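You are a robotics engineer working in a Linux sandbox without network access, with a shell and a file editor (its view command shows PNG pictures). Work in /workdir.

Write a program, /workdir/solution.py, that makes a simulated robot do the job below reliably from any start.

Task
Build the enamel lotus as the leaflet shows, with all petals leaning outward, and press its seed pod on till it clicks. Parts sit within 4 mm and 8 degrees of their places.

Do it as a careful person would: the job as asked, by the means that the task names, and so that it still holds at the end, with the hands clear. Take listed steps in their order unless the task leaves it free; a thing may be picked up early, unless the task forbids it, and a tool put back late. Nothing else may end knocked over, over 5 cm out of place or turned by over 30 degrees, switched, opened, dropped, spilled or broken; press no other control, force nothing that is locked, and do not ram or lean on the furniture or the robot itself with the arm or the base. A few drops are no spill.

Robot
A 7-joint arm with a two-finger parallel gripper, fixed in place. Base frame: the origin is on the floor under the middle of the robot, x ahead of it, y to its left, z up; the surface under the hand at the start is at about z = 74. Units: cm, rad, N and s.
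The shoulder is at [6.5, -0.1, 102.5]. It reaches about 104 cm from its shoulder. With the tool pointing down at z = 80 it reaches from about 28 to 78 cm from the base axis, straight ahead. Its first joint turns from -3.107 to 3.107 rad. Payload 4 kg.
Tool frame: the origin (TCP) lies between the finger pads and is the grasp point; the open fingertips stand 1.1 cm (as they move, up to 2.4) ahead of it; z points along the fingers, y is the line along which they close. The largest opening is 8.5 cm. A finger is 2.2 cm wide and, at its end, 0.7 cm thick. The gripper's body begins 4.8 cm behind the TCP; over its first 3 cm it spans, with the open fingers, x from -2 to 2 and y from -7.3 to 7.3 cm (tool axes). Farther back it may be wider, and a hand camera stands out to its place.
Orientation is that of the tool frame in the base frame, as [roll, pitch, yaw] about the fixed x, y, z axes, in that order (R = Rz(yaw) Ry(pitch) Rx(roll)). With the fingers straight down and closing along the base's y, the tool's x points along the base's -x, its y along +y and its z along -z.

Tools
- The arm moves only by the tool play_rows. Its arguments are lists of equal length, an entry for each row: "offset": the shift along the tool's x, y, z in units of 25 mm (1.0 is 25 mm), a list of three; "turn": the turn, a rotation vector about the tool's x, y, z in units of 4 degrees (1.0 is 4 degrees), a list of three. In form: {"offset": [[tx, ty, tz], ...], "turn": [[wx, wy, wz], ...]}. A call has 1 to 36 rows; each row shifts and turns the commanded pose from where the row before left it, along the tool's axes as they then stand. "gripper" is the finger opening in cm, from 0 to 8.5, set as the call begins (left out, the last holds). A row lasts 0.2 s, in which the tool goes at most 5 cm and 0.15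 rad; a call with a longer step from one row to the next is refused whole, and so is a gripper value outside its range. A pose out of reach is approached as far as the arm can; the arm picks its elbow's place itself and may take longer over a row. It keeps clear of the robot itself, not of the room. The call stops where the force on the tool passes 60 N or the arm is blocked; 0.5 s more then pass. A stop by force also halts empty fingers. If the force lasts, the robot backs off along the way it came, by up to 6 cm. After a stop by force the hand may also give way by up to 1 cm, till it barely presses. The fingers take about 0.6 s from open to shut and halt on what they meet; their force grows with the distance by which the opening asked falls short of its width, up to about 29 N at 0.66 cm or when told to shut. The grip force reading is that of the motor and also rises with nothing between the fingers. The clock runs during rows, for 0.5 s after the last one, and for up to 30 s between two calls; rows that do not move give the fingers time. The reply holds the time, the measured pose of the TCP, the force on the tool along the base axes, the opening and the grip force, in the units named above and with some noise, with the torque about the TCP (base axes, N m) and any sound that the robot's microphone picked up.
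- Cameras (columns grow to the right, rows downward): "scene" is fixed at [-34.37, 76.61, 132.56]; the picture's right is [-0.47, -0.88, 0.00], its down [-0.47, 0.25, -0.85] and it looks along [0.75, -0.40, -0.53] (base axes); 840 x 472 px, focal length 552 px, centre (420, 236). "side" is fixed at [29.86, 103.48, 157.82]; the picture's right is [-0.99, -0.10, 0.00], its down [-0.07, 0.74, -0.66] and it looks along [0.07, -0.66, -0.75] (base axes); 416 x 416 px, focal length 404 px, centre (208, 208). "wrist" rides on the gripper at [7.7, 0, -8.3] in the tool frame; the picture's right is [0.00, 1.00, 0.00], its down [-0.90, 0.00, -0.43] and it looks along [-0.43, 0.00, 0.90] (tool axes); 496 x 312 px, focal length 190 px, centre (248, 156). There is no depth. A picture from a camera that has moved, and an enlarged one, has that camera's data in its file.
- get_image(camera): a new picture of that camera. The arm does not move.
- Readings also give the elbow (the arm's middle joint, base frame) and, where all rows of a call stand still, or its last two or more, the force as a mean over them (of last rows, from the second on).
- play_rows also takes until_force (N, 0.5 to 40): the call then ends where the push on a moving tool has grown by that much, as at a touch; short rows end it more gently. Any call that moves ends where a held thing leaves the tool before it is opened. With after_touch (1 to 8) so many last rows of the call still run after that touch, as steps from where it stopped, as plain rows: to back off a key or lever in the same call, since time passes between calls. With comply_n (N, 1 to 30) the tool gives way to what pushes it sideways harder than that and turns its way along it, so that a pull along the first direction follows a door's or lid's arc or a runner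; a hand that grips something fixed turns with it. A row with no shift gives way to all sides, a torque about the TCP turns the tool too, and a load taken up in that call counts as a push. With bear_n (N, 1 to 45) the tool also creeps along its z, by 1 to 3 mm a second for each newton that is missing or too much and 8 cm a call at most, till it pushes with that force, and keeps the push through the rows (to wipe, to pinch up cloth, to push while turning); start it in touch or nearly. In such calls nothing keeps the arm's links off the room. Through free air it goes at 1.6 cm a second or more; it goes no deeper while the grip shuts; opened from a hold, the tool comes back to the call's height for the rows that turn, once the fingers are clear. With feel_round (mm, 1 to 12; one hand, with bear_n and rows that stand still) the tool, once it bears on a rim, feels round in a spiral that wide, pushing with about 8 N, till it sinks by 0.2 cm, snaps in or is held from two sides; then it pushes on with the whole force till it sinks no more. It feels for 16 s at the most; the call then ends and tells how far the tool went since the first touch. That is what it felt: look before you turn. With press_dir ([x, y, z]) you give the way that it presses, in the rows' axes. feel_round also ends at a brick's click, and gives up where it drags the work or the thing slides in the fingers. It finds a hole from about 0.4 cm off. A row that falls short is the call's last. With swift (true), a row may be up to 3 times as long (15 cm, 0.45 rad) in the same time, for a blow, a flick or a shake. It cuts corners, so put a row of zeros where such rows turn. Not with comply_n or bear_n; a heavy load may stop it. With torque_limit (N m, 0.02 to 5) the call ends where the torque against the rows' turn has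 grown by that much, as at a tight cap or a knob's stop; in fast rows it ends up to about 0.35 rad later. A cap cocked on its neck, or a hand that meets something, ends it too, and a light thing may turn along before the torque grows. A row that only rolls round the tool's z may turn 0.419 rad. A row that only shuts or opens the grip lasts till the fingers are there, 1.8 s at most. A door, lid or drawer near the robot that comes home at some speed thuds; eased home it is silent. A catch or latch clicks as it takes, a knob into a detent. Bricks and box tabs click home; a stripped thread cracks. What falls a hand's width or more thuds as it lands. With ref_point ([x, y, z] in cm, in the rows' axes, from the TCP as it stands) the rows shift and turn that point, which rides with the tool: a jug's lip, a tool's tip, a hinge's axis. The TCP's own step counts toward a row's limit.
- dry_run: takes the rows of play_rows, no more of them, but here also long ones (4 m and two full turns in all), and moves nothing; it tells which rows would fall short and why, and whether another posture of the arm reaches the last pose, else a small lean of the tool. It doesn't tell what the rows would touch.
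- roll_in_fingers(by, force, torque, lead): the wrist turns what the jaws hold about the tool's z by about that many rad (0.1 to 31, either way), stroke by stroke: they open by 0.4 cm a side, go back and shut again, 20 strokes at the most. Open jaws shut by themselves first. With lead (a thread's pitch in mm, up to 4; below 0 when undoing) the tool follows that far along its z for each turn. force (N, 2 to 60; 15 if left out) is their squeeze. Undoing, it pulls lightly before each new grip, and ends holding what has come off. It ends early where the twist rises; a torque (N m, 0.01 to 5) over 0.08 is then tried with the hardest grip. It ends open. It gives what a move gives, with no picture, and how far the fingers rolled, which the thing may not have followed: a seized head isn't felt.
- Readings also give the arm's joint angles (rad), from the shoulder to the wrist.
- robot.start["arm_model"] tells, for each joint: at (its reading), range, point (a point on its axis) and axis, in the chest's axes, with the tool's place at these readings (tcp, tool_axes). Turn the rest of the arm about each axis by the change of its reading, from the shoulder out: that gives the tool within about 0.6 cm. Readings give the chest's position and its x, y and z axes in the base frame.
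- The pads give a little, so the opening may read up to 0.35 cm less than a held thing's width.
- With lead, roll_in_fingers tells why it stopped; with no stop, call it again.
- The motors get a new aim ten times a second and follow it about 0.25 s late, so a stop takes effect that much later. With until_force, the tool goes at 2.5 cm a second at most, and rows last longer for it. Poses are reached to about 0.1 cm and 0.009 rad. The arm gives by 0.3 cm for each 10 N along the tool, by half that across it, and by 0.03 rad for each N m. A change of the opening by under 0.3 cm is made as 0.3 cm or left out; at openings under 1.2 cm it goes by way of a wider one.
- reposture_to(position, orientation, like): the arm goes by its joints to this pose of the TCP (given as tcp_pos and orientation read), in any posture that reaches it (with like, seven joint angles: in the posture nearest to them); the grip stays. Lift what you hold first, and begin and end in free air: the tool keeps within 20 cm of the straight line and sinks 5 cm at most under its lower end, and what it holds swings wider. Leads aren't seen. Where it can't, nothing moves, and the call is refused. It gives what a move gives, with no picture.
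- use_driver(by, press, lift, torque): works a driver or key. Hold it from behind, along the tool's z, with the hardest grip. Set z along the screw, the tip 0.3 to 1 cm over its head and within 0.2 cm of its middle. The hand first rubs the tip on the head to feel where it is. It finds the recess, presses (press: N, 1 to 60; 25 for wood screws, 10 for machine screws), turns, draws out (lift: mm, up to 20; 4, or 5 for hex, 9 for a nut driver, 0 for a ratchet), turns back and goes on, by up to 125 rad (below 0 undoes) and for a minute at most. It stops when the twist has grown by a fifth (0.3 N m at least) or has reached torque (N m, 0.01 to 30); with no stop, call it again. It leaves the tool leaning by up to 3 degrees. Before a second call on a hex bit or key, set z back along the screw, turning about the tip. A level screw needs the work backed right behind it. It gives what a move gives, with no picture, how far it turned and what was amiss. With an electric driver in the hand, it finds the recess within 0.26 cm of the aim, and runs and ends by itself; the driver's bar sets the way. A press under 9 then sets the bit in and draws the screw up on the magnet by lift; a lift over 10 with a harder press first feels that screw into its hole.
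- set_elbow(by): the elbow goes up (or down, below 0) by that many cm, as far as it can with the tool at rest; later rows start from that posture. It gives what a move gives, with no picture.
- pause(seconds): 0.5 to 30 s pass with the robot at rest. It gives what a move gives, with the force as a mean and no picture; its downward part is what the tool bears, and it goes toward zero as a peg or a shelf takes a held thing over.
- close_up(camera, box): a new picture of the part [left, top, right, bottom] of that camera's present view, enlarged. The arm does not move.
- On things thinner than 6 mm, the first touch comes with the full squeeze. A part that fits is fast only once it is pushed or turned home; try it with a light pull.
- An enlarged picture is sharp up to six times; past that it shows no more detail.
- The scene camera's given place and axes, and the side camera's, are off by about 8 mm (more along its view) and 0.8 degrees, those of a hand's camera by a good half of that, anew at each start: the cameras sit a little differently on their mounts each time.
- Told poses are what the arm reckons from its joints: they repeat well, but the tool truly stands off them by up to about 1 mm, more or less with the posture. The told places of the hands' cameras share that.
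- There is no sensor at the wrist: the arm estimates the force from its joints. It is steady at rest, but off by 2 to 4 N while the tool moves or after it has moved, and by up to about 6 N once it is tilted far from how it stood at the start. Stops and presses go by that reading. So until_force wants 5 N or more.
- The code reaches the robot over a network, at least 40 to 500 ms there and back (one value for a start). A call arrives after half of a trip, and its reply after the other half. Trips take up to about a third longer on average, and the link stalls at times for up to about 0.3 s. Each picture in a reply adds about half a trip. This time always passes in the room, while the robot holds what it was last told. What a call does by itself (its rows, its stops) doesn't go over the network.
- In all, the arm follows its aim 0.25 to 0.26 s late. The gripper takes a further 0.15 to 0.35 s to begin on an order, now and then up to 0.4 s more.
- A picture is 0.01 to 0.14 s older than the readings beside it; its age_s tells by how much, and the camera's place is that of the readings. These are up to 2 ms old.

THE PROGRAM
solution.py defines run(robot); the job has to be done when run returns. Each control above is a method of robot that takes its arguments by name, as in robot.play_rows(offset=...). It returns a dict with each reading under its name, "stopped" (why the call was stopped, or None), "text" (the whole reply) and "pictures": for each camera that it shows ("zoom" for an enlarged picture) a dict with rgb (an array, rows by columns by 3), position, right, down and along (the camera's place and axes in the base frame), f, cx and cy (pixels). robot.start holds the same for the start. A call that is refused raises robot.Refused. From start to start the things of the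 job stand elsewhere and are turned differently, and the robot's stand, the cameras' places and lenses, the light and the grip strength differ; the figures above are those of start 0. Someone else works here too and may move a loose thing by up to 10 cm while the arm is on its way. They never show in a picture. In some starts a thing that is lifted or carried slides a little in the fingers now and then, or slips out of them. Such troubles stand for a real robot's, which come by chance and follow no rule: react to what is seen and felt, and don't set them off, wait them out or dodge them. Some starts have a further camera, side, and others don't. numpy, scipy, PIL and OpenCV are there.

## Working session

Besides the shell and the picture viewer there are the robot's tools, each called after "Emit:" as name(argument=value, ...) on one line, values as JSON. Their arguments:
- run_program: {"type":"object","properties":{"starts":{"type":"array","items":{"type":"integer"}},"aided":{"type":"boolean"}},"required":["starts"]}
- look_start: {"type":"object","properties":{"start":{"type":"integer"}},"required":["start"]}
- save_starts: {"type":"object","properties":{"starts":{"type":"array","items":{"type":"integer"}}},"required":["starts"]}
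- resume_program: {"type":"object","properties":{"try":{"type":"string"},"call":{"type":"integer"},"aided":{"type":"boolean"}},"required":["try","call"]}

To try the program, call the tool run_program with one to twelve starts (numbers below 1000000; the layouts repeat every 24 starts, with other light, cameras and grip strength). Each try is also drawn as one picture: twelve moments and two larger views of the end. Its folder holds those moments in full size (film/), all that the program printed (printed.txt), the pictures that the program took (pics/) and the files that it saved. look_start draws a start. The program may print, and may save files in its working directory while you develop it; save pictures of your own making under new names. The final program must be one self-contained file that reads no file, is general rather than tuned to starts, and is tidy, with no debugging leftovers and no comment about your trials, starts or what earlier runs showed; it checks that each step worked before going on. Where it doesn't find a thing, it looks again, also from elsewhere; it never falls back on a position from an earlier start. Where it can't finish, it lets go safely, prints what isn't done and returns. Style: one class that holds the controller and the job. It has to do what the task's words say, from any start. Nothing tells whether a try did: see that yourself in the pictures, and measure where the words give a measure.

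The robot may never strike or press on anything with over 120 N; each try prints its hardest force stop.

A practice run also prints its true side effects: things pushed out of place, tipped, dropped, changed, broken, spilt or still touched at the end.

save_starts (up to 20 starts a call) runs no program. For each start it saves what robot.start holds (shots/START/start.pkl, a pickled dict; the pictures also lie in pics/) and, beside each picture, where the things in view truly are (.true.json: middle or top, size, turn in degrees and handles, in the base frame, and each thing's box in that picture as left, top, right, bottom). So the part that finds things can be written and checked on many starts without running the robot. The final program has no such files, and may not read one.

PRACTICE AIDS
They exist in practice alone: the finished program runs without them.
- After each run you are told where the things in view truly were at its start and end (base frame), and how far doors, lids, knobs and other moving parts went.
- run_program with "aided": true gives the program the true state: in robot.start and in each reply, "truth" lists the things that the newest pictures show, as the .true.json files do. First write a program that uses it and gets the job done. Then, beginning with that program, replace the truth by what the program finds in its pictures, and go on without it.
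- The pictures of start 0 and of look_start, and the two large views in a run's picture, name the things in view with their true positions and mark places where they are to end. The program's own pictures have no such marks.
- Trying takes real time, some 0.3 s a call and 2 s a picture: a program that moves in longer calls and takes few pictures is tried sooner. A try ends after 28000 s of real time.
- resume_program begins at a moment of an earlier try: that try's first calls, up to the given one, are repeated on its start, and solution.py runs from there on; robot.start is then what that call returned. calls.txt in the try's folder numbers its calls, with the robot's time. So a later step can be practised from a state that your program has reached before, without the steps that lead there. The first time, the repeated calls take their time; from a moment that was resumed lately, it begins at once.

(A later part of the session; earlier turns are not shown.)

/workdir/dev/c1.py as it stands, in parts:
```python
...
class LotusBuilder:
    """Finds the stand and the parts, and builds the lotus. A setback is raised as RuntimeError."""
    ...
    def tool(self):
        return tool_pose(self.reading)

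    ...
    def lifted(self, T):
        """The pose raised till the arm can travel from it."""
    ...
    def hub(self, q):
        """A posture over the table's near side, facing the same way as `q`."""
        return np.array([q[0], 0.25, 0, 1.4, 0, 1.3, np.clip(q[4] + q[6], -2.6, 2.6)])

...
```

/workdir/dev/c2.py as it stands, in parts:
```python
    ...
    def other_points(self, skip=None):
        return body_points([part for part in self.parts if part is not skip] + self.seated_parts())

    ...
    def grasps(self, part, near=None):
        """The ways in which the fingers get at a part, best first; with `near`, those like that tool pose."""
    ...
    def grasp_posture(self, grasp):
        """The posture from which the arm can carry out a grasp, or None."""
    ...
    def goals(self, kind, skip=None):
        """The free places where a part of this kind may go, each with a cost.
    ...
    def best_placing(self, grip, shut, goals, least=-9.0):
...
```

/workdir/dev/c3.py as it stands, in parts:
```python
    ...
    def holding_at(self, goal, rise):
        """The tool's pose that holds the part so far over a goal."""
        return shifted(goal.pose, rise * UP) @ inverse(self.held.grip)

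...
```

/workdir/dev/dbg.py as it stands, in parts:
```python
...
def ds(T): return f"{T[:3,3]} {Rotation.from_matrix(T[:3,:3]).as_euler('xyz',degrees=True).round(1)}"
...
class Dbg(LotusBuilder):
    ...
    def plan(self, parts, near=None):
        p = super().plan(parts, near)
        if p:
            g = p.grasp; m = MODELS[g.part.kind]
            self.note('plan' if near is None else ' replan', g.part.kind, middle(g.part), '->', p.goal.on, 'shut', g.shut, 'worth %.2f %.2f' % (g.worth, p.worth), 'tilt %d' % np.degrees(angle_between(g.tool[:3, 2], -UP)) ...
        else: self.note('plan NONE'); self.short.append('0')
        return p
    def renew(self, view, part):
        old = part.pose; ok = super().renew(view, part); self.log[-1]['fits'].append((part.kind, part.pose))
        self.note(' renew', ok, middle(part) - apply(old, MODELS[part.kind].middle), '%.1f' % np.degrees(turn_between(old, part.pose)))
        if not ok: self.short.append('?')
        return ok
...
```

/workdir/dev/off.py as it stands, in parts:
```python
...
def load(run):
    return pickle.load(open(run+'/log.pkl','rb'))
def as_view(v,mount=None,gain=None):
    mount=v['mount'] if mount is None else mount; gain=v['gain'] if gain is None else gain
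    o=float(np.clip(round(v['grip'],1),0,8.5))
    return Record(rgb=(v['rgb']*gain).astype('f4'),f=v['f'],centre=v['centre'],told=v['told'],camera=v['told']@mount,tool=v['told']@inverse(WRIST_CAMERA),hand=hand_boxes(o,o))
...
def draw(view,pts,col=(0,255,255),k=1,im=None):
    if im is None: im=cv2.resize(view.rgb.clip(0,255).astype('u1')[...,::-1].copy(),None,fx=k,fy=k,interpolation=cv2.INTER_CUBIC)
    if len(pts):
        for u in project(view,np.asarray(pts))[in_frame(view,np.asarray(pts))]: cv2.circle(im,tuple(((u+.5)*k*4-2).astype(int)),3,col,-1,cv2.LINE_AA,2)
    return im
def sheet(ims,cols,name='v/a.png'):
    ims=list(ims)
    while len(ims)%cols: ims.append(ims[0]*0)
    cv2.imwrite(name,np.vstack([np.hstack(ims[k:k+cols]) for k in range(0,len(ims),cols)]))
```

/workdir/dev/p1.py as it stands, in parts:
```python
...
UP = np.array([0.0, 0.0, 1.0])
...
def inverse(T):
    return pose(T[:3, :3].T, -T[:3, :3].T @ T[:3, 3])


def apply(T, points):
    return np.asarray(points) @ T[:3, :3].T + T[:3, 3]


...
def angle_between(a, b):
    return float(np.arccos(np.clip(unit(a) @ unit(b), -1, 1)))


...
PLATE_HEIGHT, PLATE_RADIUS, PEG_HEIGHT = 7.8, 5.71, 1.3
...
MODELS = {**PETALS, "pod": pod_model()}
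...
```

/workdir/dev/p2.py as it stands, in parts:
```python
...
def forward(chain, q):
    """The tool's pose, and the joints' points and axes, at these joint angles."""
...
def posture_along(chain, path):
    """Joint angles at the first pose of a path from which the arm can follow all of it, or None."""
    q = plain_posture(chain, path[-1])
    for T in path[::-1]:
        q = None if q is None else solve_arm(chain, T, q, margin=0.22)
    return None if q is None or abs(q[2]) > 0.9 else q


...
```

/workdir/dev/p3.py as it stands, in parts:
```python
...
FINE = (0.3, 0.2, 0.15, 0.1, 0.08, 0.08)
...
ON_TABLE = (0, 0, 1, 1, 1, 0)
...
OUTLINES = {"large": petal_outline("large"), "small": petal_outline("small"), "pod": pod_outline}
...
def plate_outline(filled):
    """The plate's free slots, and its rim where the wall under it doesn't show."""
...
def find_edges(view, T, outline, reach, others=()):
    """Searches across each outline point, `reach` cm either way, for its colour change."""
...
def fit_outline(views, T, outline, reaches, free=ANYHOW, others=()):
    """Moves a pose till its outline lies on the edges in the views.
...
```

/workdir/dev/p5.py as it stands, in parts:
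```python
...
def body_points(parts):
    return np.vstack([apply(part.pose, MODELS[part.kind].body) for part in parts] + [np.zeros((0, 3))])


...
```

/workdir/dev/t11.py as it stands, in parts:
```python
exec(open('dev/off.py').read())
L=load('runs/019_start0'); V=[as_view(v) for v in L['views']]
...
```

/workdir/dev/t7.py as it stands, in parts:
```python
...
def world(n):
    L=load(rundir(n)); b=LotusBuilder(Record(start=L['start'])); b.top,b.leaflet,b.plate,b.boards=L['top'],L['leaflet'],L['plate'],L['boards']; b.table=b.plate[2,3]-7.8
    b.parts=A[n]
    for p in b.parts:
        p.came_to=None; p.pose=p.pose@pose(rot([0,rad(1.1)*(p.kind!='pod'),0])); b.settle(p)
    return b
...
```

View /workdir/runs/020_start15/film.png

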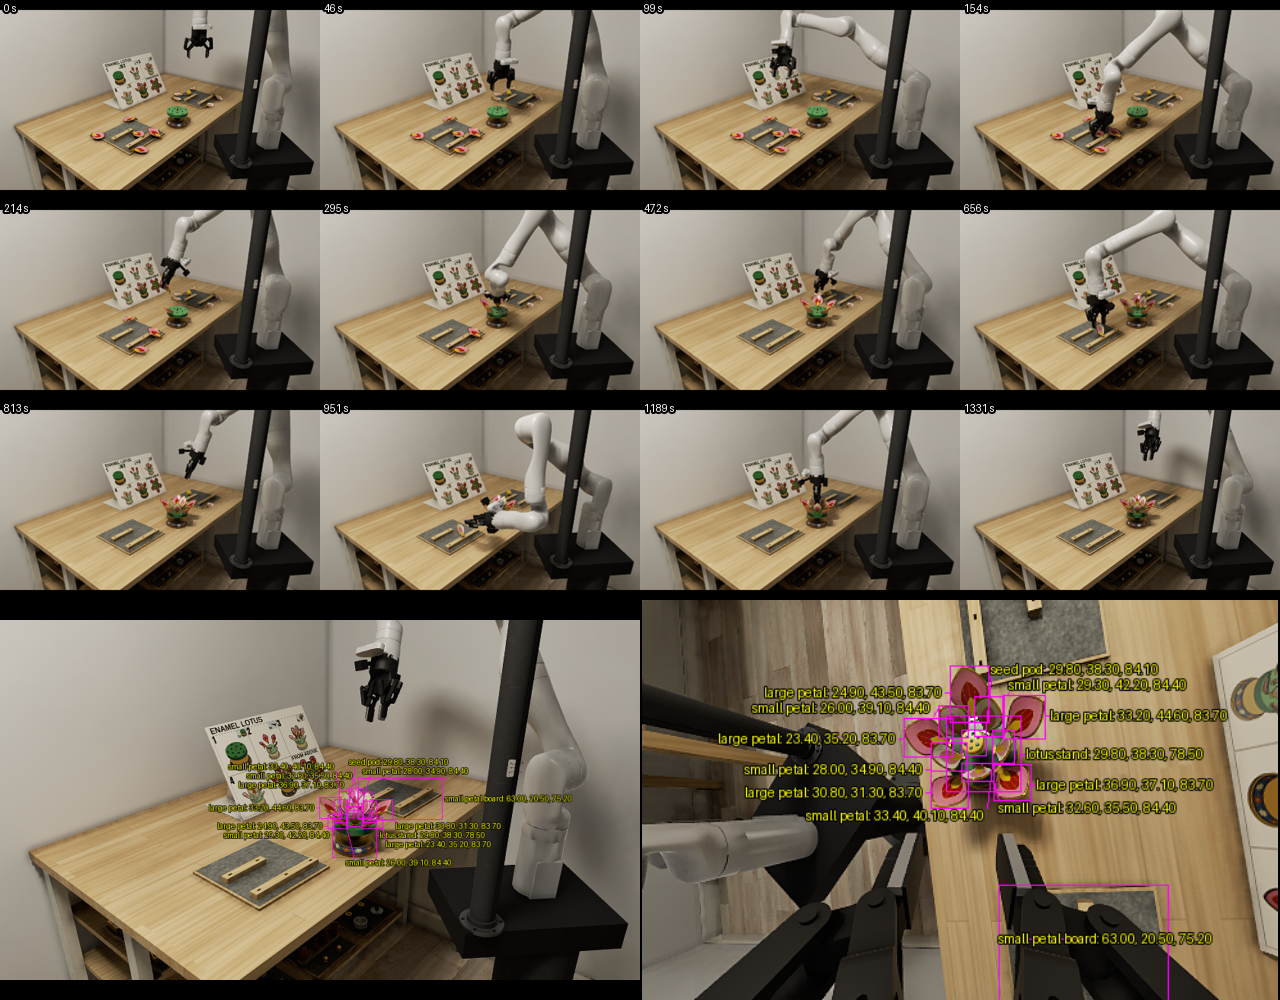

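```bash
cd /workdir; export OMP_NUM_THREADS=1; grep -h "SETBACK" runs/020_start1/notes.txt runs/020_start3/notes.txt; cat >> dev/off.py <<'E'
class Fake:
    Refused=type('Refused',(Exception,),{})
def builder(L,vi):
    """builder in the last logged state at or before view vi"""
    r=Fake(); r.start=L['start']; b=LotusBuilder(r); b.mount,b.top,b.leaflet=L['mount'],L['top'],L['leaflet']
    st=[s for s in L['states'] if s['v']<=vi][-1]
    for k in ('parts','flower','plate','boards','failed_grasps','drags','held'): setattr(b,k,pickle.loads(pickle.dumps(st[k])))
    b.table=b.plate[2,3]-PLATE_HEIGHT
    return b
def edges_image(view,T,outline,others=(),k=2,reach=.1):
    e=find_edges(view,T,outline,reach,others)
    if e is None: return draw(view,[],k=k)
    ok=e.found&(np.abs(e.miss/e.scale)<max(.04,.9/e.scale))
    return draw(view,e.world[ok],(255,255,0),k,draw(view,e.world[~ok],(0,0,255),k))
E
cat > dev/t12.py <<'E'
exec(open('dev/off.py').read())
ims=[]
for run,vi in (('020_start0',23),('020_start0',36),('020_start1',int(sys.argv[1])),('020_start1',int(sys.argv[2]))):
    L=load('runs/'+run); b=builder(L,vi); v=as_view(L['views'][vi]); k,T=L['views'][vi-1]['fits'][-1]
    hidden=np.vstack([b.other_points(),apply(T,MODELS[k].body)])
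    P,s=fit_outline([v],b.plate,plate_outline(b.flower),FINE,ON_TABLE,hidden); print(s,ds(inverse(b.plate)@P))
    ims.append(cv2.resize(edges_image(v,P,plate_outline(b.flower),hidden),(800,503)))
sheet(ims,2)
E
python dev/t12.py $(grep "stand is not" runs/020_start1/notes.txt | awk '{print substr($2,2)}')
```

```text
207 v32 SETBACK the stand is not where it was
433 v63 SETBACK the stand is not where it was
1049 v147 SETBACK the fingers did not close on the small petal
1420 v189 SETBACK the hand did not get where it was sent
1464 v193 SETBACK the hand did not get where it was sent
1540 v199 SETBACK the hand did not get where it was sent
874 v111 SETBACK the part in the fingers can't be made out
970 v119 SETBACK no way to a pose: it found no way there; nothing moved
986 v120 SETBACK no way to a pose: it found no way there; nothing moved
992 v121 SETBACK no way to a pose: it found no way there; nothing moved
999 v122 SETBACK no way to a pose: it found no way there; nothing moved
1003 v122 SETBACK no way to a pose: it found no way there; nothing moved
1008 v122 SETBACK no way to a pose: it found no way there; nothing moved
0.0 [0. 0. 0.] [0. 0. 0.]
0.0 [0. 0. 0.] [0. 0. 0.]
0.0 [0.16 0.05 0.  ] [0.  0.  0.6]
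0.0 [0. 0. 0.] [0. 0. 0.]
```

View /workdir/v/a.png

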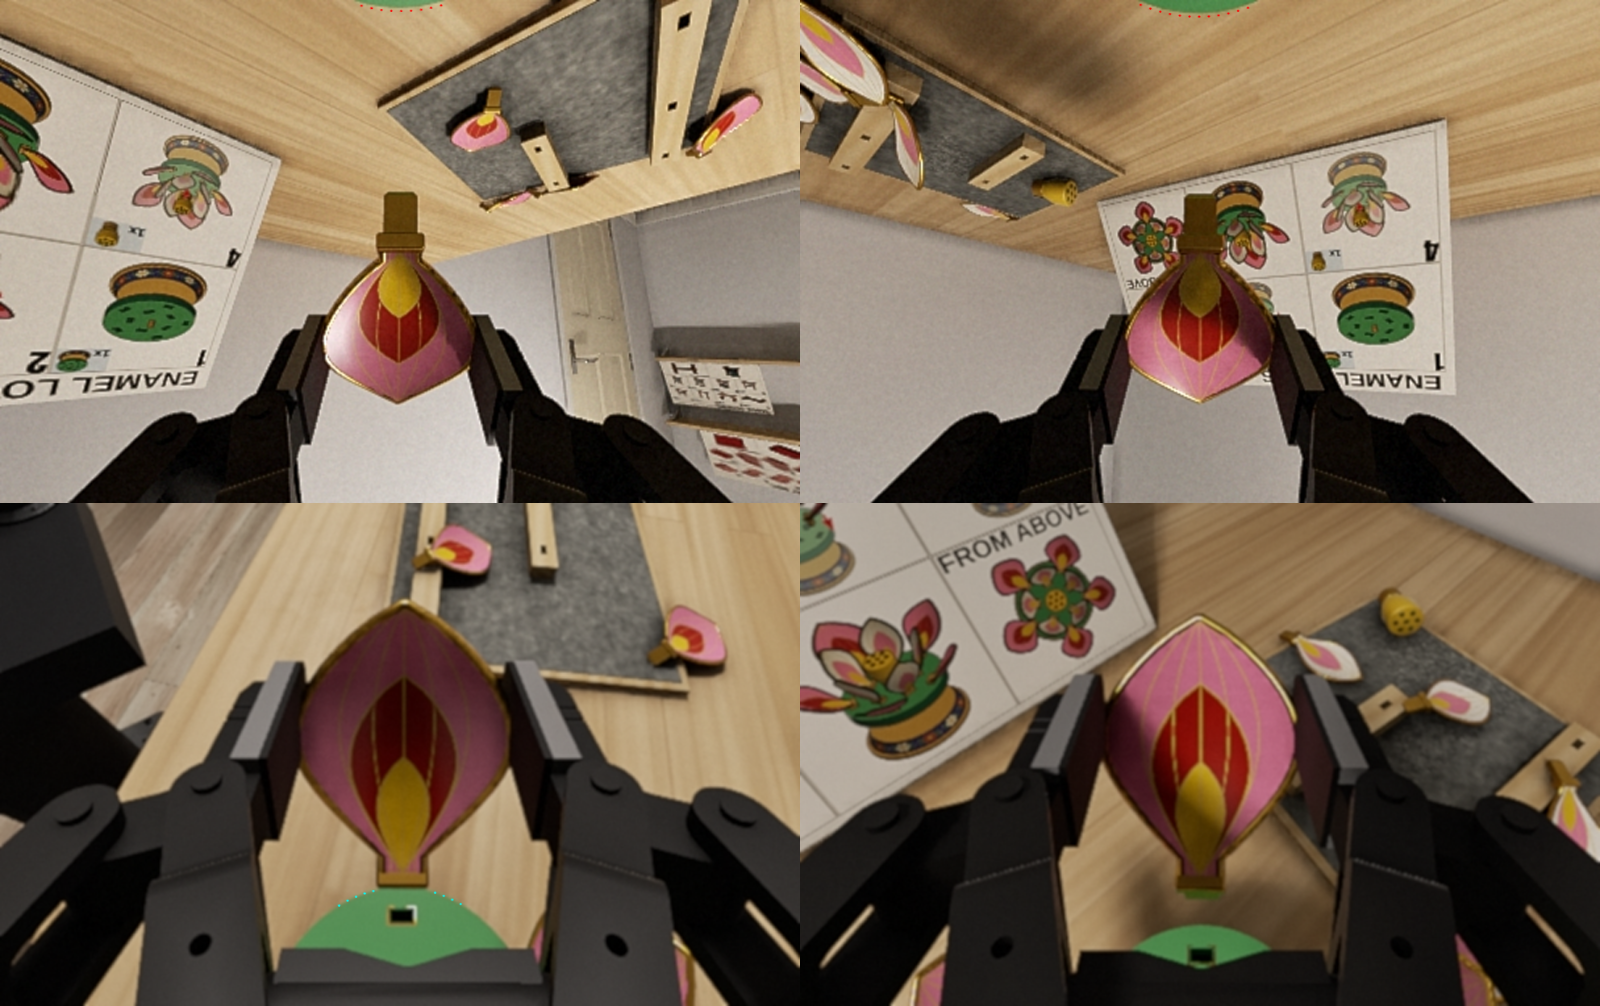

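```bash
cd /workdir; awk '$1>=1000' runs/020_start1/notes.txt | grep -v "held n\|seated\|slot \|goal \|gripper': 0.0" | cut -c1-210
```

```text
1002 v143 plan small [63.62  4.84 75.32] -> rack shut 4.2 worth 0.16 -0.38 tilt 44 grip [3.25 0.   3.4 ] [180. -50. 180.]
1018 v144  renew True [-0.05 -0.04  0.13] 7.3
1018 v144  replan small [63.57  4.8  75.46] -> rack shut 4.2 worth 0.21 -0.37 tilt 28 grip [4.35 0.   2.7 ] [180. -60. 180.]
1021 v144   play {'until_force': 8} stop: None F [0.0, 1.4, 0.5] w 5.08 z 77.25
1049 v147 examine [63.57  4.8  75.46] 9 p0.77 s0.88 flower 8
1049 v147 SETBACK the fingers did not close on the small petal
1051 v147 plan small [63.32  2.33 74.34] -> table shut 1.4 worth -0.15 -1.07 tilt 12 grip [-0.61  0.    2.28] [-180.  -70. -180.]
1066 v148  renew True [-0.02 -0.02  0.04] 1.3
1066 v148  replan small [63.29  2.31 74.37] -> table shut 1.4 worth -0.13 -1.05 tilt 13 grip [-0.61  0.    2.32] [ 180.  -70. -180.]
1069 v148   play {'until_force': 8} stop: None F [-1.1, 0.5, 0.0] w 2.28 z 77.08
1084 v150 set_down small table None [ 2.57 59.09 77.72] [180.   79.  150.8] tilt 25
1092 v151   play {'until_force': 6} stop: None F [-1.9, 0.7, 1.1] w 1.4 z 78.47
1122 v154 examine [ 5.21 57.61 75.54] 8 p0.77 s0.88 flower 8
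1122 v154 plan small [ 5.68 57.36 74.27] -> rack shut 4.2 worth 0.53 -0.10 tilt 1 grip [-3.53 -0.    1.81] [180. -70.   0.]
1140 v155  renew True [0.02 0.   0.02] 0.7
1140 v155  replan small [ 5.7  57.36 74.29] -> rack shut 4.2 worth 0.52 -0.11 tilt 1 grip [-3.53  0.    1.82] [-180.  -70.   -0.]
1143 v155   play {'until_force': 8} stop: None F [-1.3, 1.3, 0.1] w 5.08 z 76.34
1164 v158 insert small rack 0 [16.64 53.22 76.53] [ 0.   0.  51.8] tilt 69
1174 v160   play {'until_force': 6} stop: None F [1.6, 1.7, 2.7] w 4.08 z 81.06
1175 v161   push 0.8 reached 0.78
1177 v162   push 1.3499999999999999 reached 1.31
1182 v162 plan small [17.61 54.44 79.92] -> stand shut 4.2 worth 0.53 0.53 tilt 0 grip [2.   0.   4.72] [-180.    0. -180.]
1198 v163  renew True [ 0.14  0.19 -0.08] 2.8
1198 v163  replan small [17.76 54.63 79.84] -> stand shut 4.2 worth 0.52 0.52 tilt 2 grip [2.   0.   4.72] [-180.    0. -180.]
1201 v163   play {'until_force': 8} stop: None F [-1.0, 0.9, -0.7] w 5.16 z 81.11
1220 v166 insert small stand ('small', 2) [47.75 27.71 81.83] [   0.    0. -177.] tilt 1
1230 v168   play {'until_force': 6} stop: None F [-1.0, 0.8, -0.2] w 4.12 z 86.92
1231 v169   push 0.8 reached 0.80
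1234 v170   push 1.3499999999999999 reached 1.33
1259 v174 examine [28.65 54.58 74.03] 21 p0.77 flower 9
1280 v177 examine [71.71 13.93 74.03] 21 s0.70 p0.80 flower 9
1280 v177 plan NONE
1280 v177 drag [57.1  13.62 75.34] [-0.5  -0.87  0.  ]
1293 v178  renew True [0.09 0.   0.24] 4.5
1296 v178   play {'until_force': 8} stop: None F [-0.6, 0.7, 0.1] w 0.0 z 78.56
1299 v178   play {'until_force': 5} stop: stopped in row 12: the force on the tool changed by as much as was asked; t F [-0.1, -0.1, 0.4] w 0.0 z 77.76
1302 v178   play {'bear_n': 9} stop: None F [0.3, 3.2, 6.0] w 0.0 z 76.88
1328 v181 examine [56.23 12.1  75.34] 9 p0.80 s0.89 flower 9
1328 v181 plan small [56.01 11.69 74.42] -> table shut 1.4 worth -0.08 -1.00 tilt 23 grip [-0.64 -0.    2.29] [ 180.  -55. -180.]
1338 v182  renew True [-0.04 -0.01  0.11] 1.7
1338 v182  replan small [55.97 11.69 74.53] -> table shut 1.4 worth 0.06 -0.87 tilt 23 grip [-0.64 -0.    2.17] [ 180.  -55. -180.]
1342 v182   play {'until_force': 8} stop: None F [-0.8, 0.6, 0.2] w 2.28 z 77.5
1354 v184 set_down small table None [ 1.97 59.43 75.39] [ -0.   71.  -29.2] tilt 19
1362 v185   play {'until_force': 6} stop: None F [-0.3, 1.2, 1.1] w 1.4 z 76.93
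1394 v188 examine [ 5.21 57.61 75.01] 8 p0.80 s0.89 flower 9
1394 v188 plan small [ 5.59 58.51 74.25] -> rack shut 4.2 worth 0.50 -0.13 tilt 2 grip [-3.53  0.    1.86] [180. -70.   0.]
1412 v189  renew True [ 0.05 -0.05  0.12] 1.4
1412 v189  replan small [ 5.64 58.47 74.36] -> rack shut 4.2 worth 0.58 -0.05 tilt 0 grip [-3.53 -0.    1.71] [-180.  -70.   -0.]
1415 v189   play {'until_force': 8} stop: None F [-1.5, -0.3, -0.2] w 5.08 z 76.33
1420 v189   play {} stop: stopped in row 3: the held thing left the tool; the commanded pose is now t F [-0.7, 0.8, -2.6] w 2.52 z 87.4
1420 v189 SETBACK the hand did not get where it was sent
1442 v192 examine [ 5.47 58.55 87.4 ] 16 p0.80 s0.75 flower 9
1442 v192 plan NONE
1442 v192 drag [ 4.4  62.07 74.83] [ 0.5  -0.87  0.  ]
1453 v193  renew True [-0.01 -0.05  0.1 ] 2.7
1456 v193   play {'until_force': 8} stop: None F [-1.0, -0.1, -0.2] w 0.0 z 78.04
1459 v193   play {'until_force': 5} stop: stopped in row 12: the force on the tool changed by as much as was asked; t F [-0.3, -0.6, 1.4] w 0.0 z 77.31
1462 v193   play {'bear_n': 9} stop: None F [-3.8, 4.4, 8.6] w 0.0 z 77.25
1464 v193 SETBACK the hand did not get where it was sent
1466 v193 plan NONE
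1466 v193 drag [ 4.38 62.02 74.93] [1. 0. 0.]
1472 v194  renew False [0. 0. 0.] 0.0
1500 v197 examine [ 4.38 62.02 74.82] 14 p0.80 s0.70 flower 9
1500 v197 plan small [ 6.11 59.03 75.01] -> rack shut 4.2 worth 0.19 -0.44 tilt 37 grip [-2.38  0.    4.47] [-180.   70. -180.]
1518 v198  renew True [-0.08  0.02 -0.31] 6.4
1518 v198 plan NONE
1518 v198 plan NONE
1518 v198 drag [ 6.03 59.05 74.81] [0.87 0.5  0.  ]
1530 v199  renew True [0.06 0.02 0.13] 5.7
1532 v199   play {'until_force': 8} stop: None F [-0.8, 0.1, -0.8] w 0.0 z 77.98
1535 v199   play {'until_force': 5} stop: stopped in row 12: the force on the tool changed by as much as was asked; t F [-0.6, 1.4, 0.2] w 0.0 z 77.3
1539 v199   play {'bear_n': 9} stop: None F [-3.3, -2.2, 7.9] w 0.0 z 77.27
1540 v199 SETBACK the hand did not get where it was sent
```

```bash
cd /workdir; awk '$1>=640' runs/020_start3/notes.txt | grep -v "seated\|slot \|goal " | cut -c1-200; tail -22 runs/020_start3/calls.txt | cut -c1-330
```

```text
653 v85   held n2 0.87 tab moved [-0.03  0.    0.01] turn [-0.5 -0.2  0.1] vs rough [ 0.13  0.   -0.07] err [0. 0. 0.]
653 v86 insert small stand ('small', 0) [42.71 29.03 81.84] [ 0.   0.  75.6] tilt 60
658 v87   held n3 0.91 tab moved [-0.03  0.    0.02] turn [ 0.2 -0.2 -0.1] vs rough [ 0.18  0.   -0.07] err [0. 0. 0.]
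661 v88   held n3 0.91 tab moved [-0.15 -0.    0.06] turn [ 0.6 -1.  -0.1] vs rough [0.   0.01 0.01] err [0. 0. 0.]
664 v88   play {'until_force': 6} stop: None F [-0.2, 0.1, 0.2] w 4.12 z 87.63
666 v89   push 0.8 reached 0.74
669 v90   push 1.3499999999999999 reached 1.31
676 v91 plan small [67.06 18.01 75.64] -> table shut 4.2 worth 0.69 -0.37 tilt 2 grip [ 3.78 -0.    0.11] [  0. -90.   0.]
702 v92  renew True [-0.02  0.03  0.02] 0.9
702 v92  replan small [67.05 18.04 75.66] -> table shut 4.2 worth 0.72 -0.34 tilt 2 grip [ 3.78 -0.    0.06] [  0. -90.   0.]
707 v92   play {'until_force': 8} stop: None F [2.7, 0.8, 0.6] w 5.15 z 77.24
709 v92   play {'gripper': 0.0} stop: None F [0.9, 0.9, -0.4] w 4.12 z 77.31
714 v93   held n1 0.92 tab moved [-0.11  0.02  0.03] turn [ 0.9 -0.1  0.1] vs rough [ 0.02  0.01 -0.09] err [0. 0. 0.]
723 v94   held n2 0.89 tab moved [ 0.   -0.   -0.03] turn [-0.1  0.2  0. ] vs rough [ 0.06  0.02 -0.17] err [0. 0. 0.]
723 v94 set_down small table None [ 1.04 59.73 75.4 ] [   0.    71.  -142.2] tilt 19
729 v95   held n3 0.89 tab moved [-0. -0. -0.] turn [-0.  0. -0.] vs rough [ 0.06  0.01 -0.17] err [0. 0. 0.]
732 v95   play {'until_force': 6} stop: None F [-0.3, 0.8, 0.5] w 4.12 z 76.59
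769 v98 examine [-1.89 57.45 75.03] 8 s0.73 s0.74 s0.74 p0.66 s0.89 flower 6
769 v98 plan small [-1.97 57.41 74.3 ] -> stand shut 4.2 worth 0.37 0.27 tilt 21 grip [-3.25  0.    3.33] [-180.  -50.    0.]
785 v99  renew True [-0.1  -0.08  0.04] 0.4
785 v99  replan small [-2.06 57.33 74.33] -> stand shut 4.2 worth 0.42 0.32 tilt 20 grip [-3.25  0.    3.28] [-180.  -50.   -0.]
789 v99   play {'until_force': 8} stop: None F [1.0, 0.5, 0.8] w 5.05 z 76.6
791 v99   play {'gripper': 0.0} stop: None F [1.1, 0.5, 0.9] w 4.16 z 76.62
796 v100   held n1 0.99 tab moved [-0.32  0.03  0.17] turn [ 0.7 -1.5 -0.8] vs rough [ 0. -0. -0.] err [0. 0. 0.]
810 v101   held n1 0.93 tab moved [ 0.   -0.01 -0.12] turn [ 3.6  0.7 -2. ] vs rough [ 0.02 -0.   -0.  ] err [0. 0. 0.]
810 v102 insert small stand ('small', 3) [43.03 24.03 81.84] [  0.    0.  -68.6] tilt 51
815 v103   held n2 0.92 tab moved [-0.03  0.01 -0.01] turn [ 0.  -0.4 -0.2] vs rough [-0.02 -0.    0.02] err [0. 0. 0.]
818 v104   held n3 0.92 tab moved [ 0.    0.   -0.01] turn [ 0.  -0.  -0.1] vs rough [-0.01 -0.    0.01] err [0. 0. 0.]
822 v104   play {'until_force': 6} stop: None F [1.2, 1.1, 1.6] w 4.12 z 87.27
823 v105   push 0.8 reached 0.79
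826 v106   push 1.3499999999999999 reached 1.26
833 v107 plan small [62.19 22.84 75.76] -> table shut 1.4 worth 0.12 -0.83 tilt 22 grip [1.   0.   1.94] [  0. -80.  -0.]
846 v108  renew True [ 0.07 -0.1   0.03] 0.6
846 v108  replan small [62.26 22.73 75.79] -> table shut 1.4 worth 0.12 -0.83 tilt 22 grip [1.   0.   1.88] [  0. -80.  -0.]
850 v108   play {'until_force': 8} stop: None F [0.0, 1.8, -0.7] w 2.28 z 79.01
852 v108   play {'gripper': 0.0} stop: None F [-0.3, 0.1, 0.7] w 1.39 z 79.16
856 v109   held n1 0.76 tab moved [-0.17  0.04  0.03] turn [0.3 0.  0.6] vs rough [ 0.16  0.12 -0.2 ] err [0. 0. 0.]
868 v110   held n1 0.78 tab moved [-1.14 -0.26  1.11] turn [-7.7  3.6  2.9] vs rough [-0.41  0.31  0.53] err [0. 0. 0.]
868 v110 set_down small table None [ 1.04 59.73 74.75] [   0.    71.  -142.2] tilt 28
874 v111 SETBACK the part in the fingers can't be made out
878 v111   play {'gripper': 0.0} stop: None F [0.3, 1.3, 0.6] w 1.39 z 88.03
880 v112   held n2 0.74 tab moved [-1.26 -0.1   2.2 ] turn [ 3.3 -4.7 -3.7] vs rough [-1.11  0.22  1.84] err [0. 0. 0.]
883 v113   held n1 0.56 tab moved [-0.07  0.16  0.1 ] turn [ 1.8 -0.1  0.6] vs rough [-0.13  0.33  0.66] err [0. 0. 0.]
883 v113 set_down small table None [ 1.04 59.73 74.75] [   0.    71.  -142.2] tilt 28
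889 v114   held n1 0.59 tab moved [ 0.03 -0.01 -0.05] turn [ 0.6  0.1 -0.4] vs rough [-0.45 -0.08  0.29] err [0. 0. 0.]
892 v114   play {'until_force': 6} stop: None F [0.7, 1.4, -0.2] w 1.39 z 78.72
932 v117 examine [-1.89 57.45 74.38] 8 s0.73 s0.74 p0.66 s0.86 flower 7
932 v117 plan small [ 1.47 59.66 74.33] -> rack shut 4.2 worth 0.53 -0.10 tilt 1 grip [-3.53  0.    1.8 ] [180. -70.   0.]
943 v118  renew True [-0.08 -0.03  0.07] 1.2
943 v118  replan small [ 1.39 59.63 74.39] -> rack shut 4.2 worth 0.59 -0.04 tilt 0 grip [-3.53  0.    1.68] [-180.  -70.    0.]
947 v118   play {'until_force': 8} stop: None F [-0.1, 1.7, 1.6] w 5.08 z 76.31
949 v118   play {'gripper': 0.0} stop: None F [0.5, 0.9, 0.7] w 4.09 z 76.39
954 v119   held n1 0.86 tab moved [-0.16  0.06  0.02] turn [ 2.  -1.2 -0.7] vs rough [0.06 0.   0.05] err [0. 0. 0.]
970 v119   reposture None [-28.67, 55.92, 95.46]
970 v119   reposture None [-28.67, 55.92, 95.46]
970 v119   reposture None [-28.67, 55.92, 95.46]
970 v119   reposture None [-28.67, 55.92, 95.46]
970 v119 SETBACK no way to a pose: it found no way there; nothing moved
978 v119   play {'gripper': 0.0} stop: None F [0.3, 0.6, -1.5] w 4.09 z 119.43
979 v120   held n2 0.81 tab moved [-0.    0.    0.01] turn [-0.3  0.1 -0. ] vs rough [0.01 0.02 0.04] err [0. 0. 0.]
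986 v120   reposture None [-25.13, 48.66, 139.78]
986 v120   reposture None [-25.13, 48.66, 139.78]
986 v120   reposture None [-25.13, 48.66, 139.78]
986 v120   reposture None [-25.13, 48.66, 139.78]
986 v120 SETBACK no way to a pose: it found no way there; nothing moved
990 v120   play {'gripper': 0.0} stop: None F [-0.4, 0.8, -1.7] w 4.09 z 139.78
991 v121   held n3 0.82 tab moved [-0. -0.  0.] turn [-0.2  0.   0. ] vs rough [0.03 0.02 0.04] err [0. 0. 0.]
992 v121   reposture None [-25.13, 48.66, 139.78]
992 v121   reposture None [-25.13, 48.66, 139.78]
992 v121   reposture None [-25.13, 48.66, 139.78]
992 v121   reposture None [-25.13, 48.66, 139.78]
992 v121 SETBACK no way to a pose: it found no way there; nothing moved
996 v121   play {'gripper': 0.0} stop: None F [-0.5, 0.9, -1.7] w 4.09 z 139.78
997 v122   held n3 0.82 tab moved [ 0. -0. -0.] turn [-0.2  0.  -0. ] vs rough [0.04 0.01 0.04] err [0. 0. 0.]
999 v122   reposture None [-25.12, 48.66, 139.78]
999 v122   reposture None [-25.12, 48.66, 139.78]
999 v122   reposture None [-25.12, 48.66, 139.78]
999 v122   reposture None [-25.12, 48.66, 139.78]
999 v122 SETBACK no way to a pose: it found no way there; nothing moved
1002 v122   play {'gripper': 0.0} stop: None F [-0.2, 0.9, -1.7] w 4.09 z 139.78
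1002 v122 put_away
1003 v122   reposture None [-25.12, 48.66, 139.78]
1003 v122   reposture None [-25.12, 48.66, 139.78]
1003 v122   reposture None [-25.12, 48.66, 139.78]
1003 v122   reposture None [-25.12, 48.66, 139.78]
1003 v122 SETBACK no way to a pose: it found no way there; nothing moved
1007 v122   play {'gripper': 0.0} stop: None F [-0.3, 0.8, -1.7] w 4.09 z 139.78
1007 v122 put_away
1008 v122   reposture None [-25.13, 48.66, 139.78]
1008 v122   reposture None [-25.13, 48.66, 139.78]
1008 v122   reposture None [-25.13, 48.66, 139.78]
1008 v122   reposture None [-25.13, 48.66, 139.78]
1008 v122 SETBACK no way to a pose: it found no way there; nothing moved
1011 v122   play {'gripper': 0.0} stop: None F [-0.3, 0.8, -1.8] w 4.09 z 139.78
520 977.9 s play_rows
521 979.2 s pause
522 979.4 s close_up
523 986.1 s play_rows
524 987.9 s play_rows
525 989.6 s play_rows
526 990.9 s pause
527 991.1 s close_up
528 992.3 s play_rows
529 994.2 s play_rows
530 996.0 s play_rows
531 997.4 s pause
532 997.5 s close_up
533 998.7 s play_rows
534 1000.5 s play_rows
535 1002.2 s play_rows
536 1003.1 s play_rows
537 1005.1 s play_rows
538 1006.8 s play_rows
539 1007.6 s play_rows
540 1009.4 s play_rows
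541 1011.1 s play_rows
```

```bash
cd /workdir; export OMP_NUM_THREADS=1; cat > dev/fv.py <<'E'
# fv.py run idx,idx : views with logged fits drawn
exec(open('dev/off.py').read())
ims=[]
for a in sys.argv[2:]:
  run,idx=a.split(':'); L=load('runs/'+run)
  for i in map(int,idx.split(',')):
    r=L['views'][i]; v=as_view(r); im=draw(v,[],k=2)
    for k,T in r['fits']:
        im=draw(v,apply(T,OUTLINES[k](apply(inverse(T),v.camera[:3,3]))[0]),(255,255,0),2,im)
        if k!='pod': im=draw(v,apply(T,[[0,0,0],[0,0,-.7],[0,0,-1.4]]),(255,0,0),2,im)
    W=1560//int(sys.argv[1]); im=cv2.resize(im,(W,W*312//496),interpolation=cv2.INTER_AREA); cv2.putText(im,f"{run} {i} {r['tag']}",(4,14),0,.5,(0,255,255)); ims.append(im)
sheet(ims,int(sys.argv[1]))
E
python dev/fv.py 3 020_start1:144,148,190,193,194,198 020_start3:109,110,111,112,113,114; sed -n 505,520p runs/020_start3/calls.txt; python - <<'E'
import pickle
L=pickle.load(open('/workdir/runs/020_start1/log.pkl','rb'))
for i in (144,148,193,194,198,199): print(i,[(t['centre'],t['yaw'],t['tilt']) for t in L['views'][i]['truth'] if t['name']=='small petal'] if L['views'][i]['truth'] else None)
E
```

```text
505 943.5 s close_up
506 945.0 s play_rows
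507 947.1 s play_rows
508 949.2 s play_rows
509 951.1 s play_rows
510 952.4 s play_rows
511 953.6 s pause
512 953.8 s close_up
513 956.7 s reposture_to
514 959.5 s reposture_to
515 962.6 s reposture_to
516 964.5 s reposture_to
517 967.6 s reposture_to
518 970.4 s reposture_to
519 976.2 s play_rows
520 977.9 s play_rows
144 [([57.0, 14.5, 75.3], -85.0, 68), ([49.0, 31.5, 84.4], 112.0, 2), ([64.4, 4.8, 75.8], 74.0, 95), ([49.5, 24.0, 84.4], -104.0, 2), ([53.4, 30.4, 84.4], 40.0, 2)]
148 [([57.0, 14.5, 75.3], -85.0, 68), ([49.0, 31.5, 84.4], 112.0, 2), ([63.8, 1.6, 74.6], 94.0, 71), ([49.5, 24.0, 84.4], -104.0, 2), ([53.4, 30.4, 84.4], 40.0, 2)]
193 [([3.5, 62.0, 74.5], 3.0, 114), ([49.0, 31.5, 84.4], 112.0, 2), ([46.5, 27.6, 84.4], -176.0, 2), ([49.5, 24.0, 84.4], -104.0, 2), ([53.4, 30.4, 84.4], 40.0, 2)]
194 [([5.2, 59.0, 74.5], 2.0, 114), ([49.0, 31.5, 84.4], 112.0, 2), ([46.5, 27.6, 84.4], -176.0, 2), ([49.5, 24.0, 84.4], -104.0, 2), ([53.4, 30.4, 84.4], 40.0, 2)]
198 [([5.2, 59.0, 74.5], 2.0, 114), ([49.0, 31.5, 84.4], 112.0, 2), ([46.5, 27.6, 84.4], -176.0, 2), ([49.5, 24.0, 84.4], -104.0, 2), ([53.4, 30.4, 84.4], 40.0, 2)]
199 [([5.2, 59.0, 74.5], 2.0, 114), ([49.0, 31.5, 84.4], 112.0, 2), ([46.5, 27.6, 84.4], -176.0, 2), ([49.5, 24.0, 84.4], -104.0, 2), ([53.4, 30.4, 84.4], 40.0, 2)]
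```

View /workdir/v/a.png

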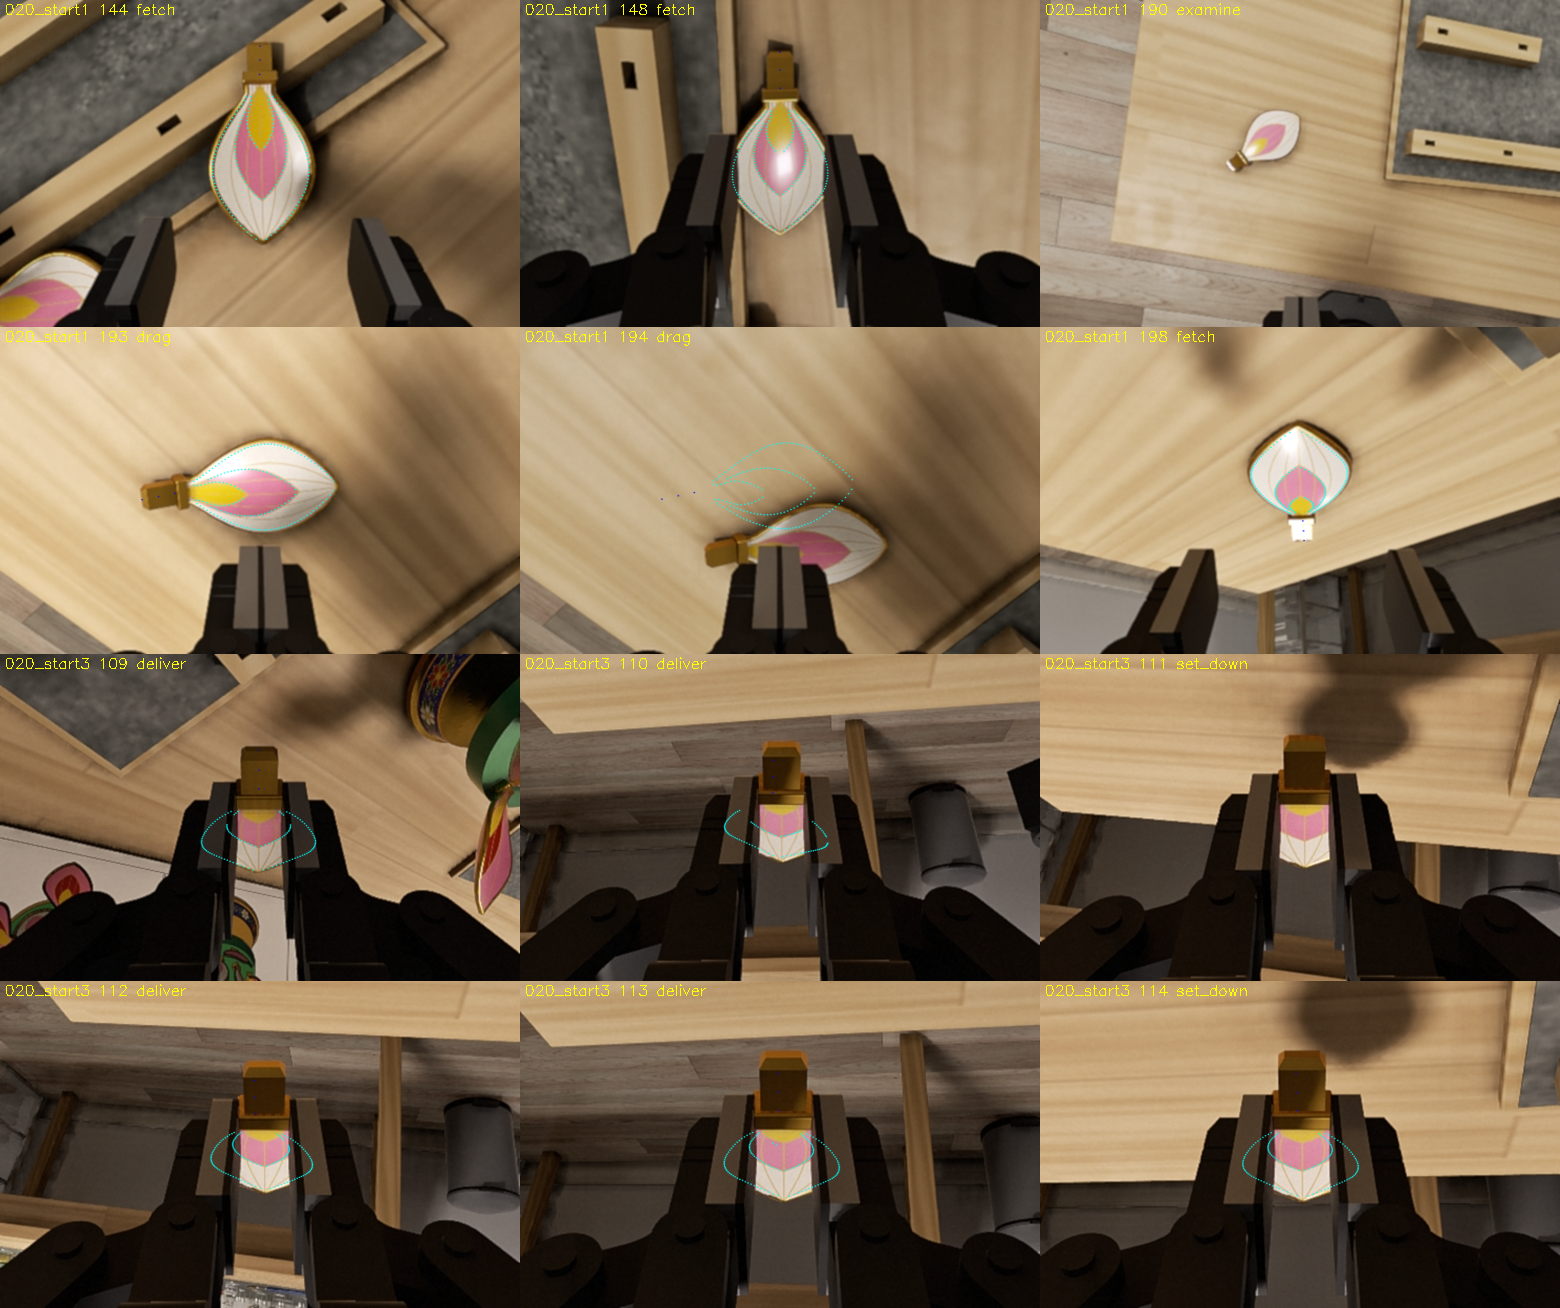

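View /workdir/runs/020_start3/film.png

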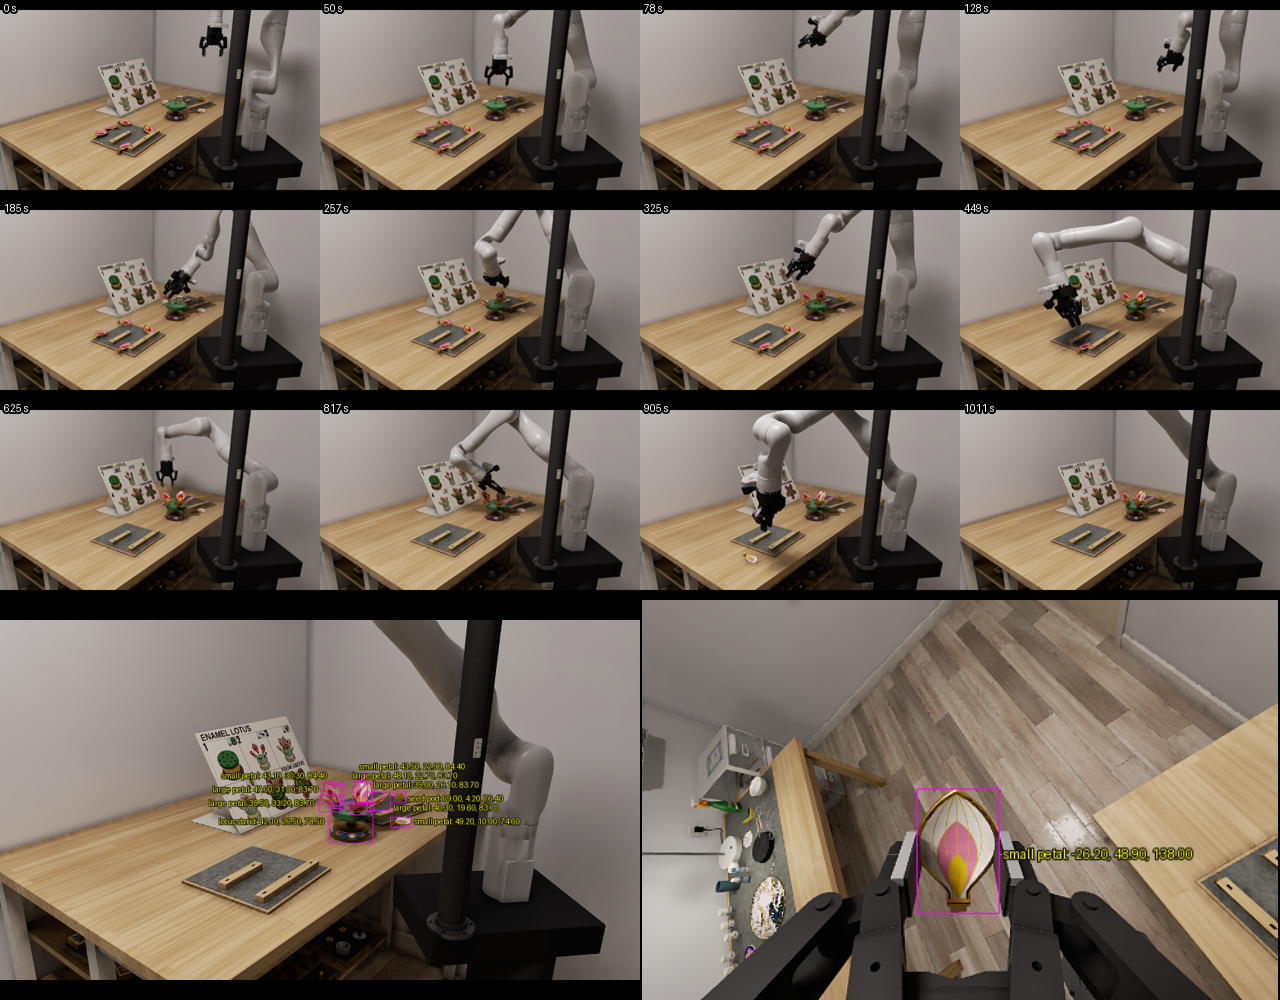

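```bash
cd /workdir; export OMP_NUM_THREADS=1; cat > dev/t13.py <<'E'
exec(open('dev/off.py').read())
L=load('runs/020_start1'); b=builder(L,144); v=as_view(L['views'][144])
p=b.plan([x for x in b.parts if x.kind=='small']); b.renew(v,p.grasp.part); p2=b.plan([p.grasp.part],near=p.grasp.tool); print('grasp',ds(p2.grasp.tool),'hover',ds(v.tool),p2.posture,p.posture)
print('truth-like',ds(p.grasp.part.pose))
b=builder(L,193); part=[x for x in b.parts if x.kind=='small'][0]; print('face down',ds(part.pose),'waist z',apply(part.pose,[MODELS['small'].waist+[0,2.1,0],MODELS['small'].waist-[0,2.1,0],[0,0,.2]])[:,2]-b.table, body_points([part])[:,2].min()-b.table)
G=b.grasps(part); print(len(G))
for g in G[:12]: print(g.shut,'%.2f'%g.worth,'tilt %d'%np.degrees(angle_between(g.tool[:3,2],-UP)),ds(g.grip),b.grasp_posture(g) is not None)
L=load('runs/020_start3'); b=builder(L,119); v=as_view(L['views'][119]); b.held.grip=inverse(v.tool)@L['views'][119]['fits'][-1][1]
b.reading=dict(b.reading,grip_width=4.1)
pl=b.best_placing(b.held.grip,b.held.shut,b.goals('small')); print(pl.goal.on,ds(pl.goal.pose),pl.posture, ds(b.holding_at(pl.goal,5)), ds(b.lifted(b.holding_at(pl.goal,5))))
print('here',posture_along(b.chain,[v.tool]),ds(v.tool)); print(b.top.ends,ds(b.top.frame),b.chain.limits.T)
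for q in (b.hub(np.array([1.,0,0,0,0,0,0])),): print(ds(forward(b.chain,q)[0]))
E
python dev/t13.py
```

```text
grasp [61.92  4.48 77.24] [-172.9  -27.8    0.8] hover [58.21  3.09 81.57] [-164.3  -41.9   -5.6] [-0.13  0.48 -0.16  1.99 -0.28  0.21  0.31] [-0.2   0.52 -0.12  2.27  0.56 -0.43 -0.48]
truth-like [67.01  4.89 76.9 ] [-72.5  83.4 111.7]
face down [ 0.67 61.81 74.61] [-175.   -66.8   -0.6] waist z [0.17 0.32 0.5 ] 0.09999999999999432
14
1.4 0.11 tilt 3 [ 0.61 -0.    2.02] [ 0. 70.  0.] True
1.4 0.11 tilt 3 [-0.61  0.    2.02] [   0.   70. -180.] False
1.4 0.04 tilt 18 [0.6  0.   2.13] [ 0. 85.  0.] True
1.4 0.04 tilt 18 [-0.6   0.    2.13] [   0.   85. -180.] True
1.4 -0.03 tilt 33 [ 0.6  -0.    2.23] [-180.   80. -180.] True
1.4 -0.03 tilt 33 [-0.6   0.    2.23] [-180.   80.    0.] True
1.4 -0.07 tilt 26 [-0.93  0.    2.02] [-0. 40.  0.] False
1.4 -0.07 tilt 26 [0.93 0.   2.02] [   0.   40. -180.] False
1.4 -0.08 tilt 41 [-0.88  0.    2.03] [-0. 25.  0.] False
1.4 -0.08 tilt 41 [0.88 0.   2.03] [   0.   25. -180.] False
1.4 -0.10 tilt 48 [0.62 0.   2.3 ] [-180.   65. -180.] False
1.4 -0.10 tilt 48 [-0.62  0.    2.3 ] [180.  65.   0.] True
rack [ 6.89 51.55 76.54] [ 0.   0.  49.6] [ 2.14  0.81 -0.    2.18 -1.37 -1.21  0.16] [ 6.55 51.24 85.56] [179.8 -71.4  47.8] [ 6.55 51.24 90.36] [179.8 -71.4  47.8]
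here [ 1.64  0.82 -0.    1.17 -0.01  1.14  2.17] [ 1.52 59.67 87.36] [ 179.4    0.1 -141.7]
[-69.0, 58.0] [28.68 13.02 74.04] [  0.    0.  -44.8] [[-3.05 -2.2  -3.05  0.03 -3.05 -2.04 -3.05]
 [ 3.05  2.2   3.05  2.53  3.05  2.04  3.05]]
[ 31.62  40.16 110.36] [180.  -11.   57.3]
```

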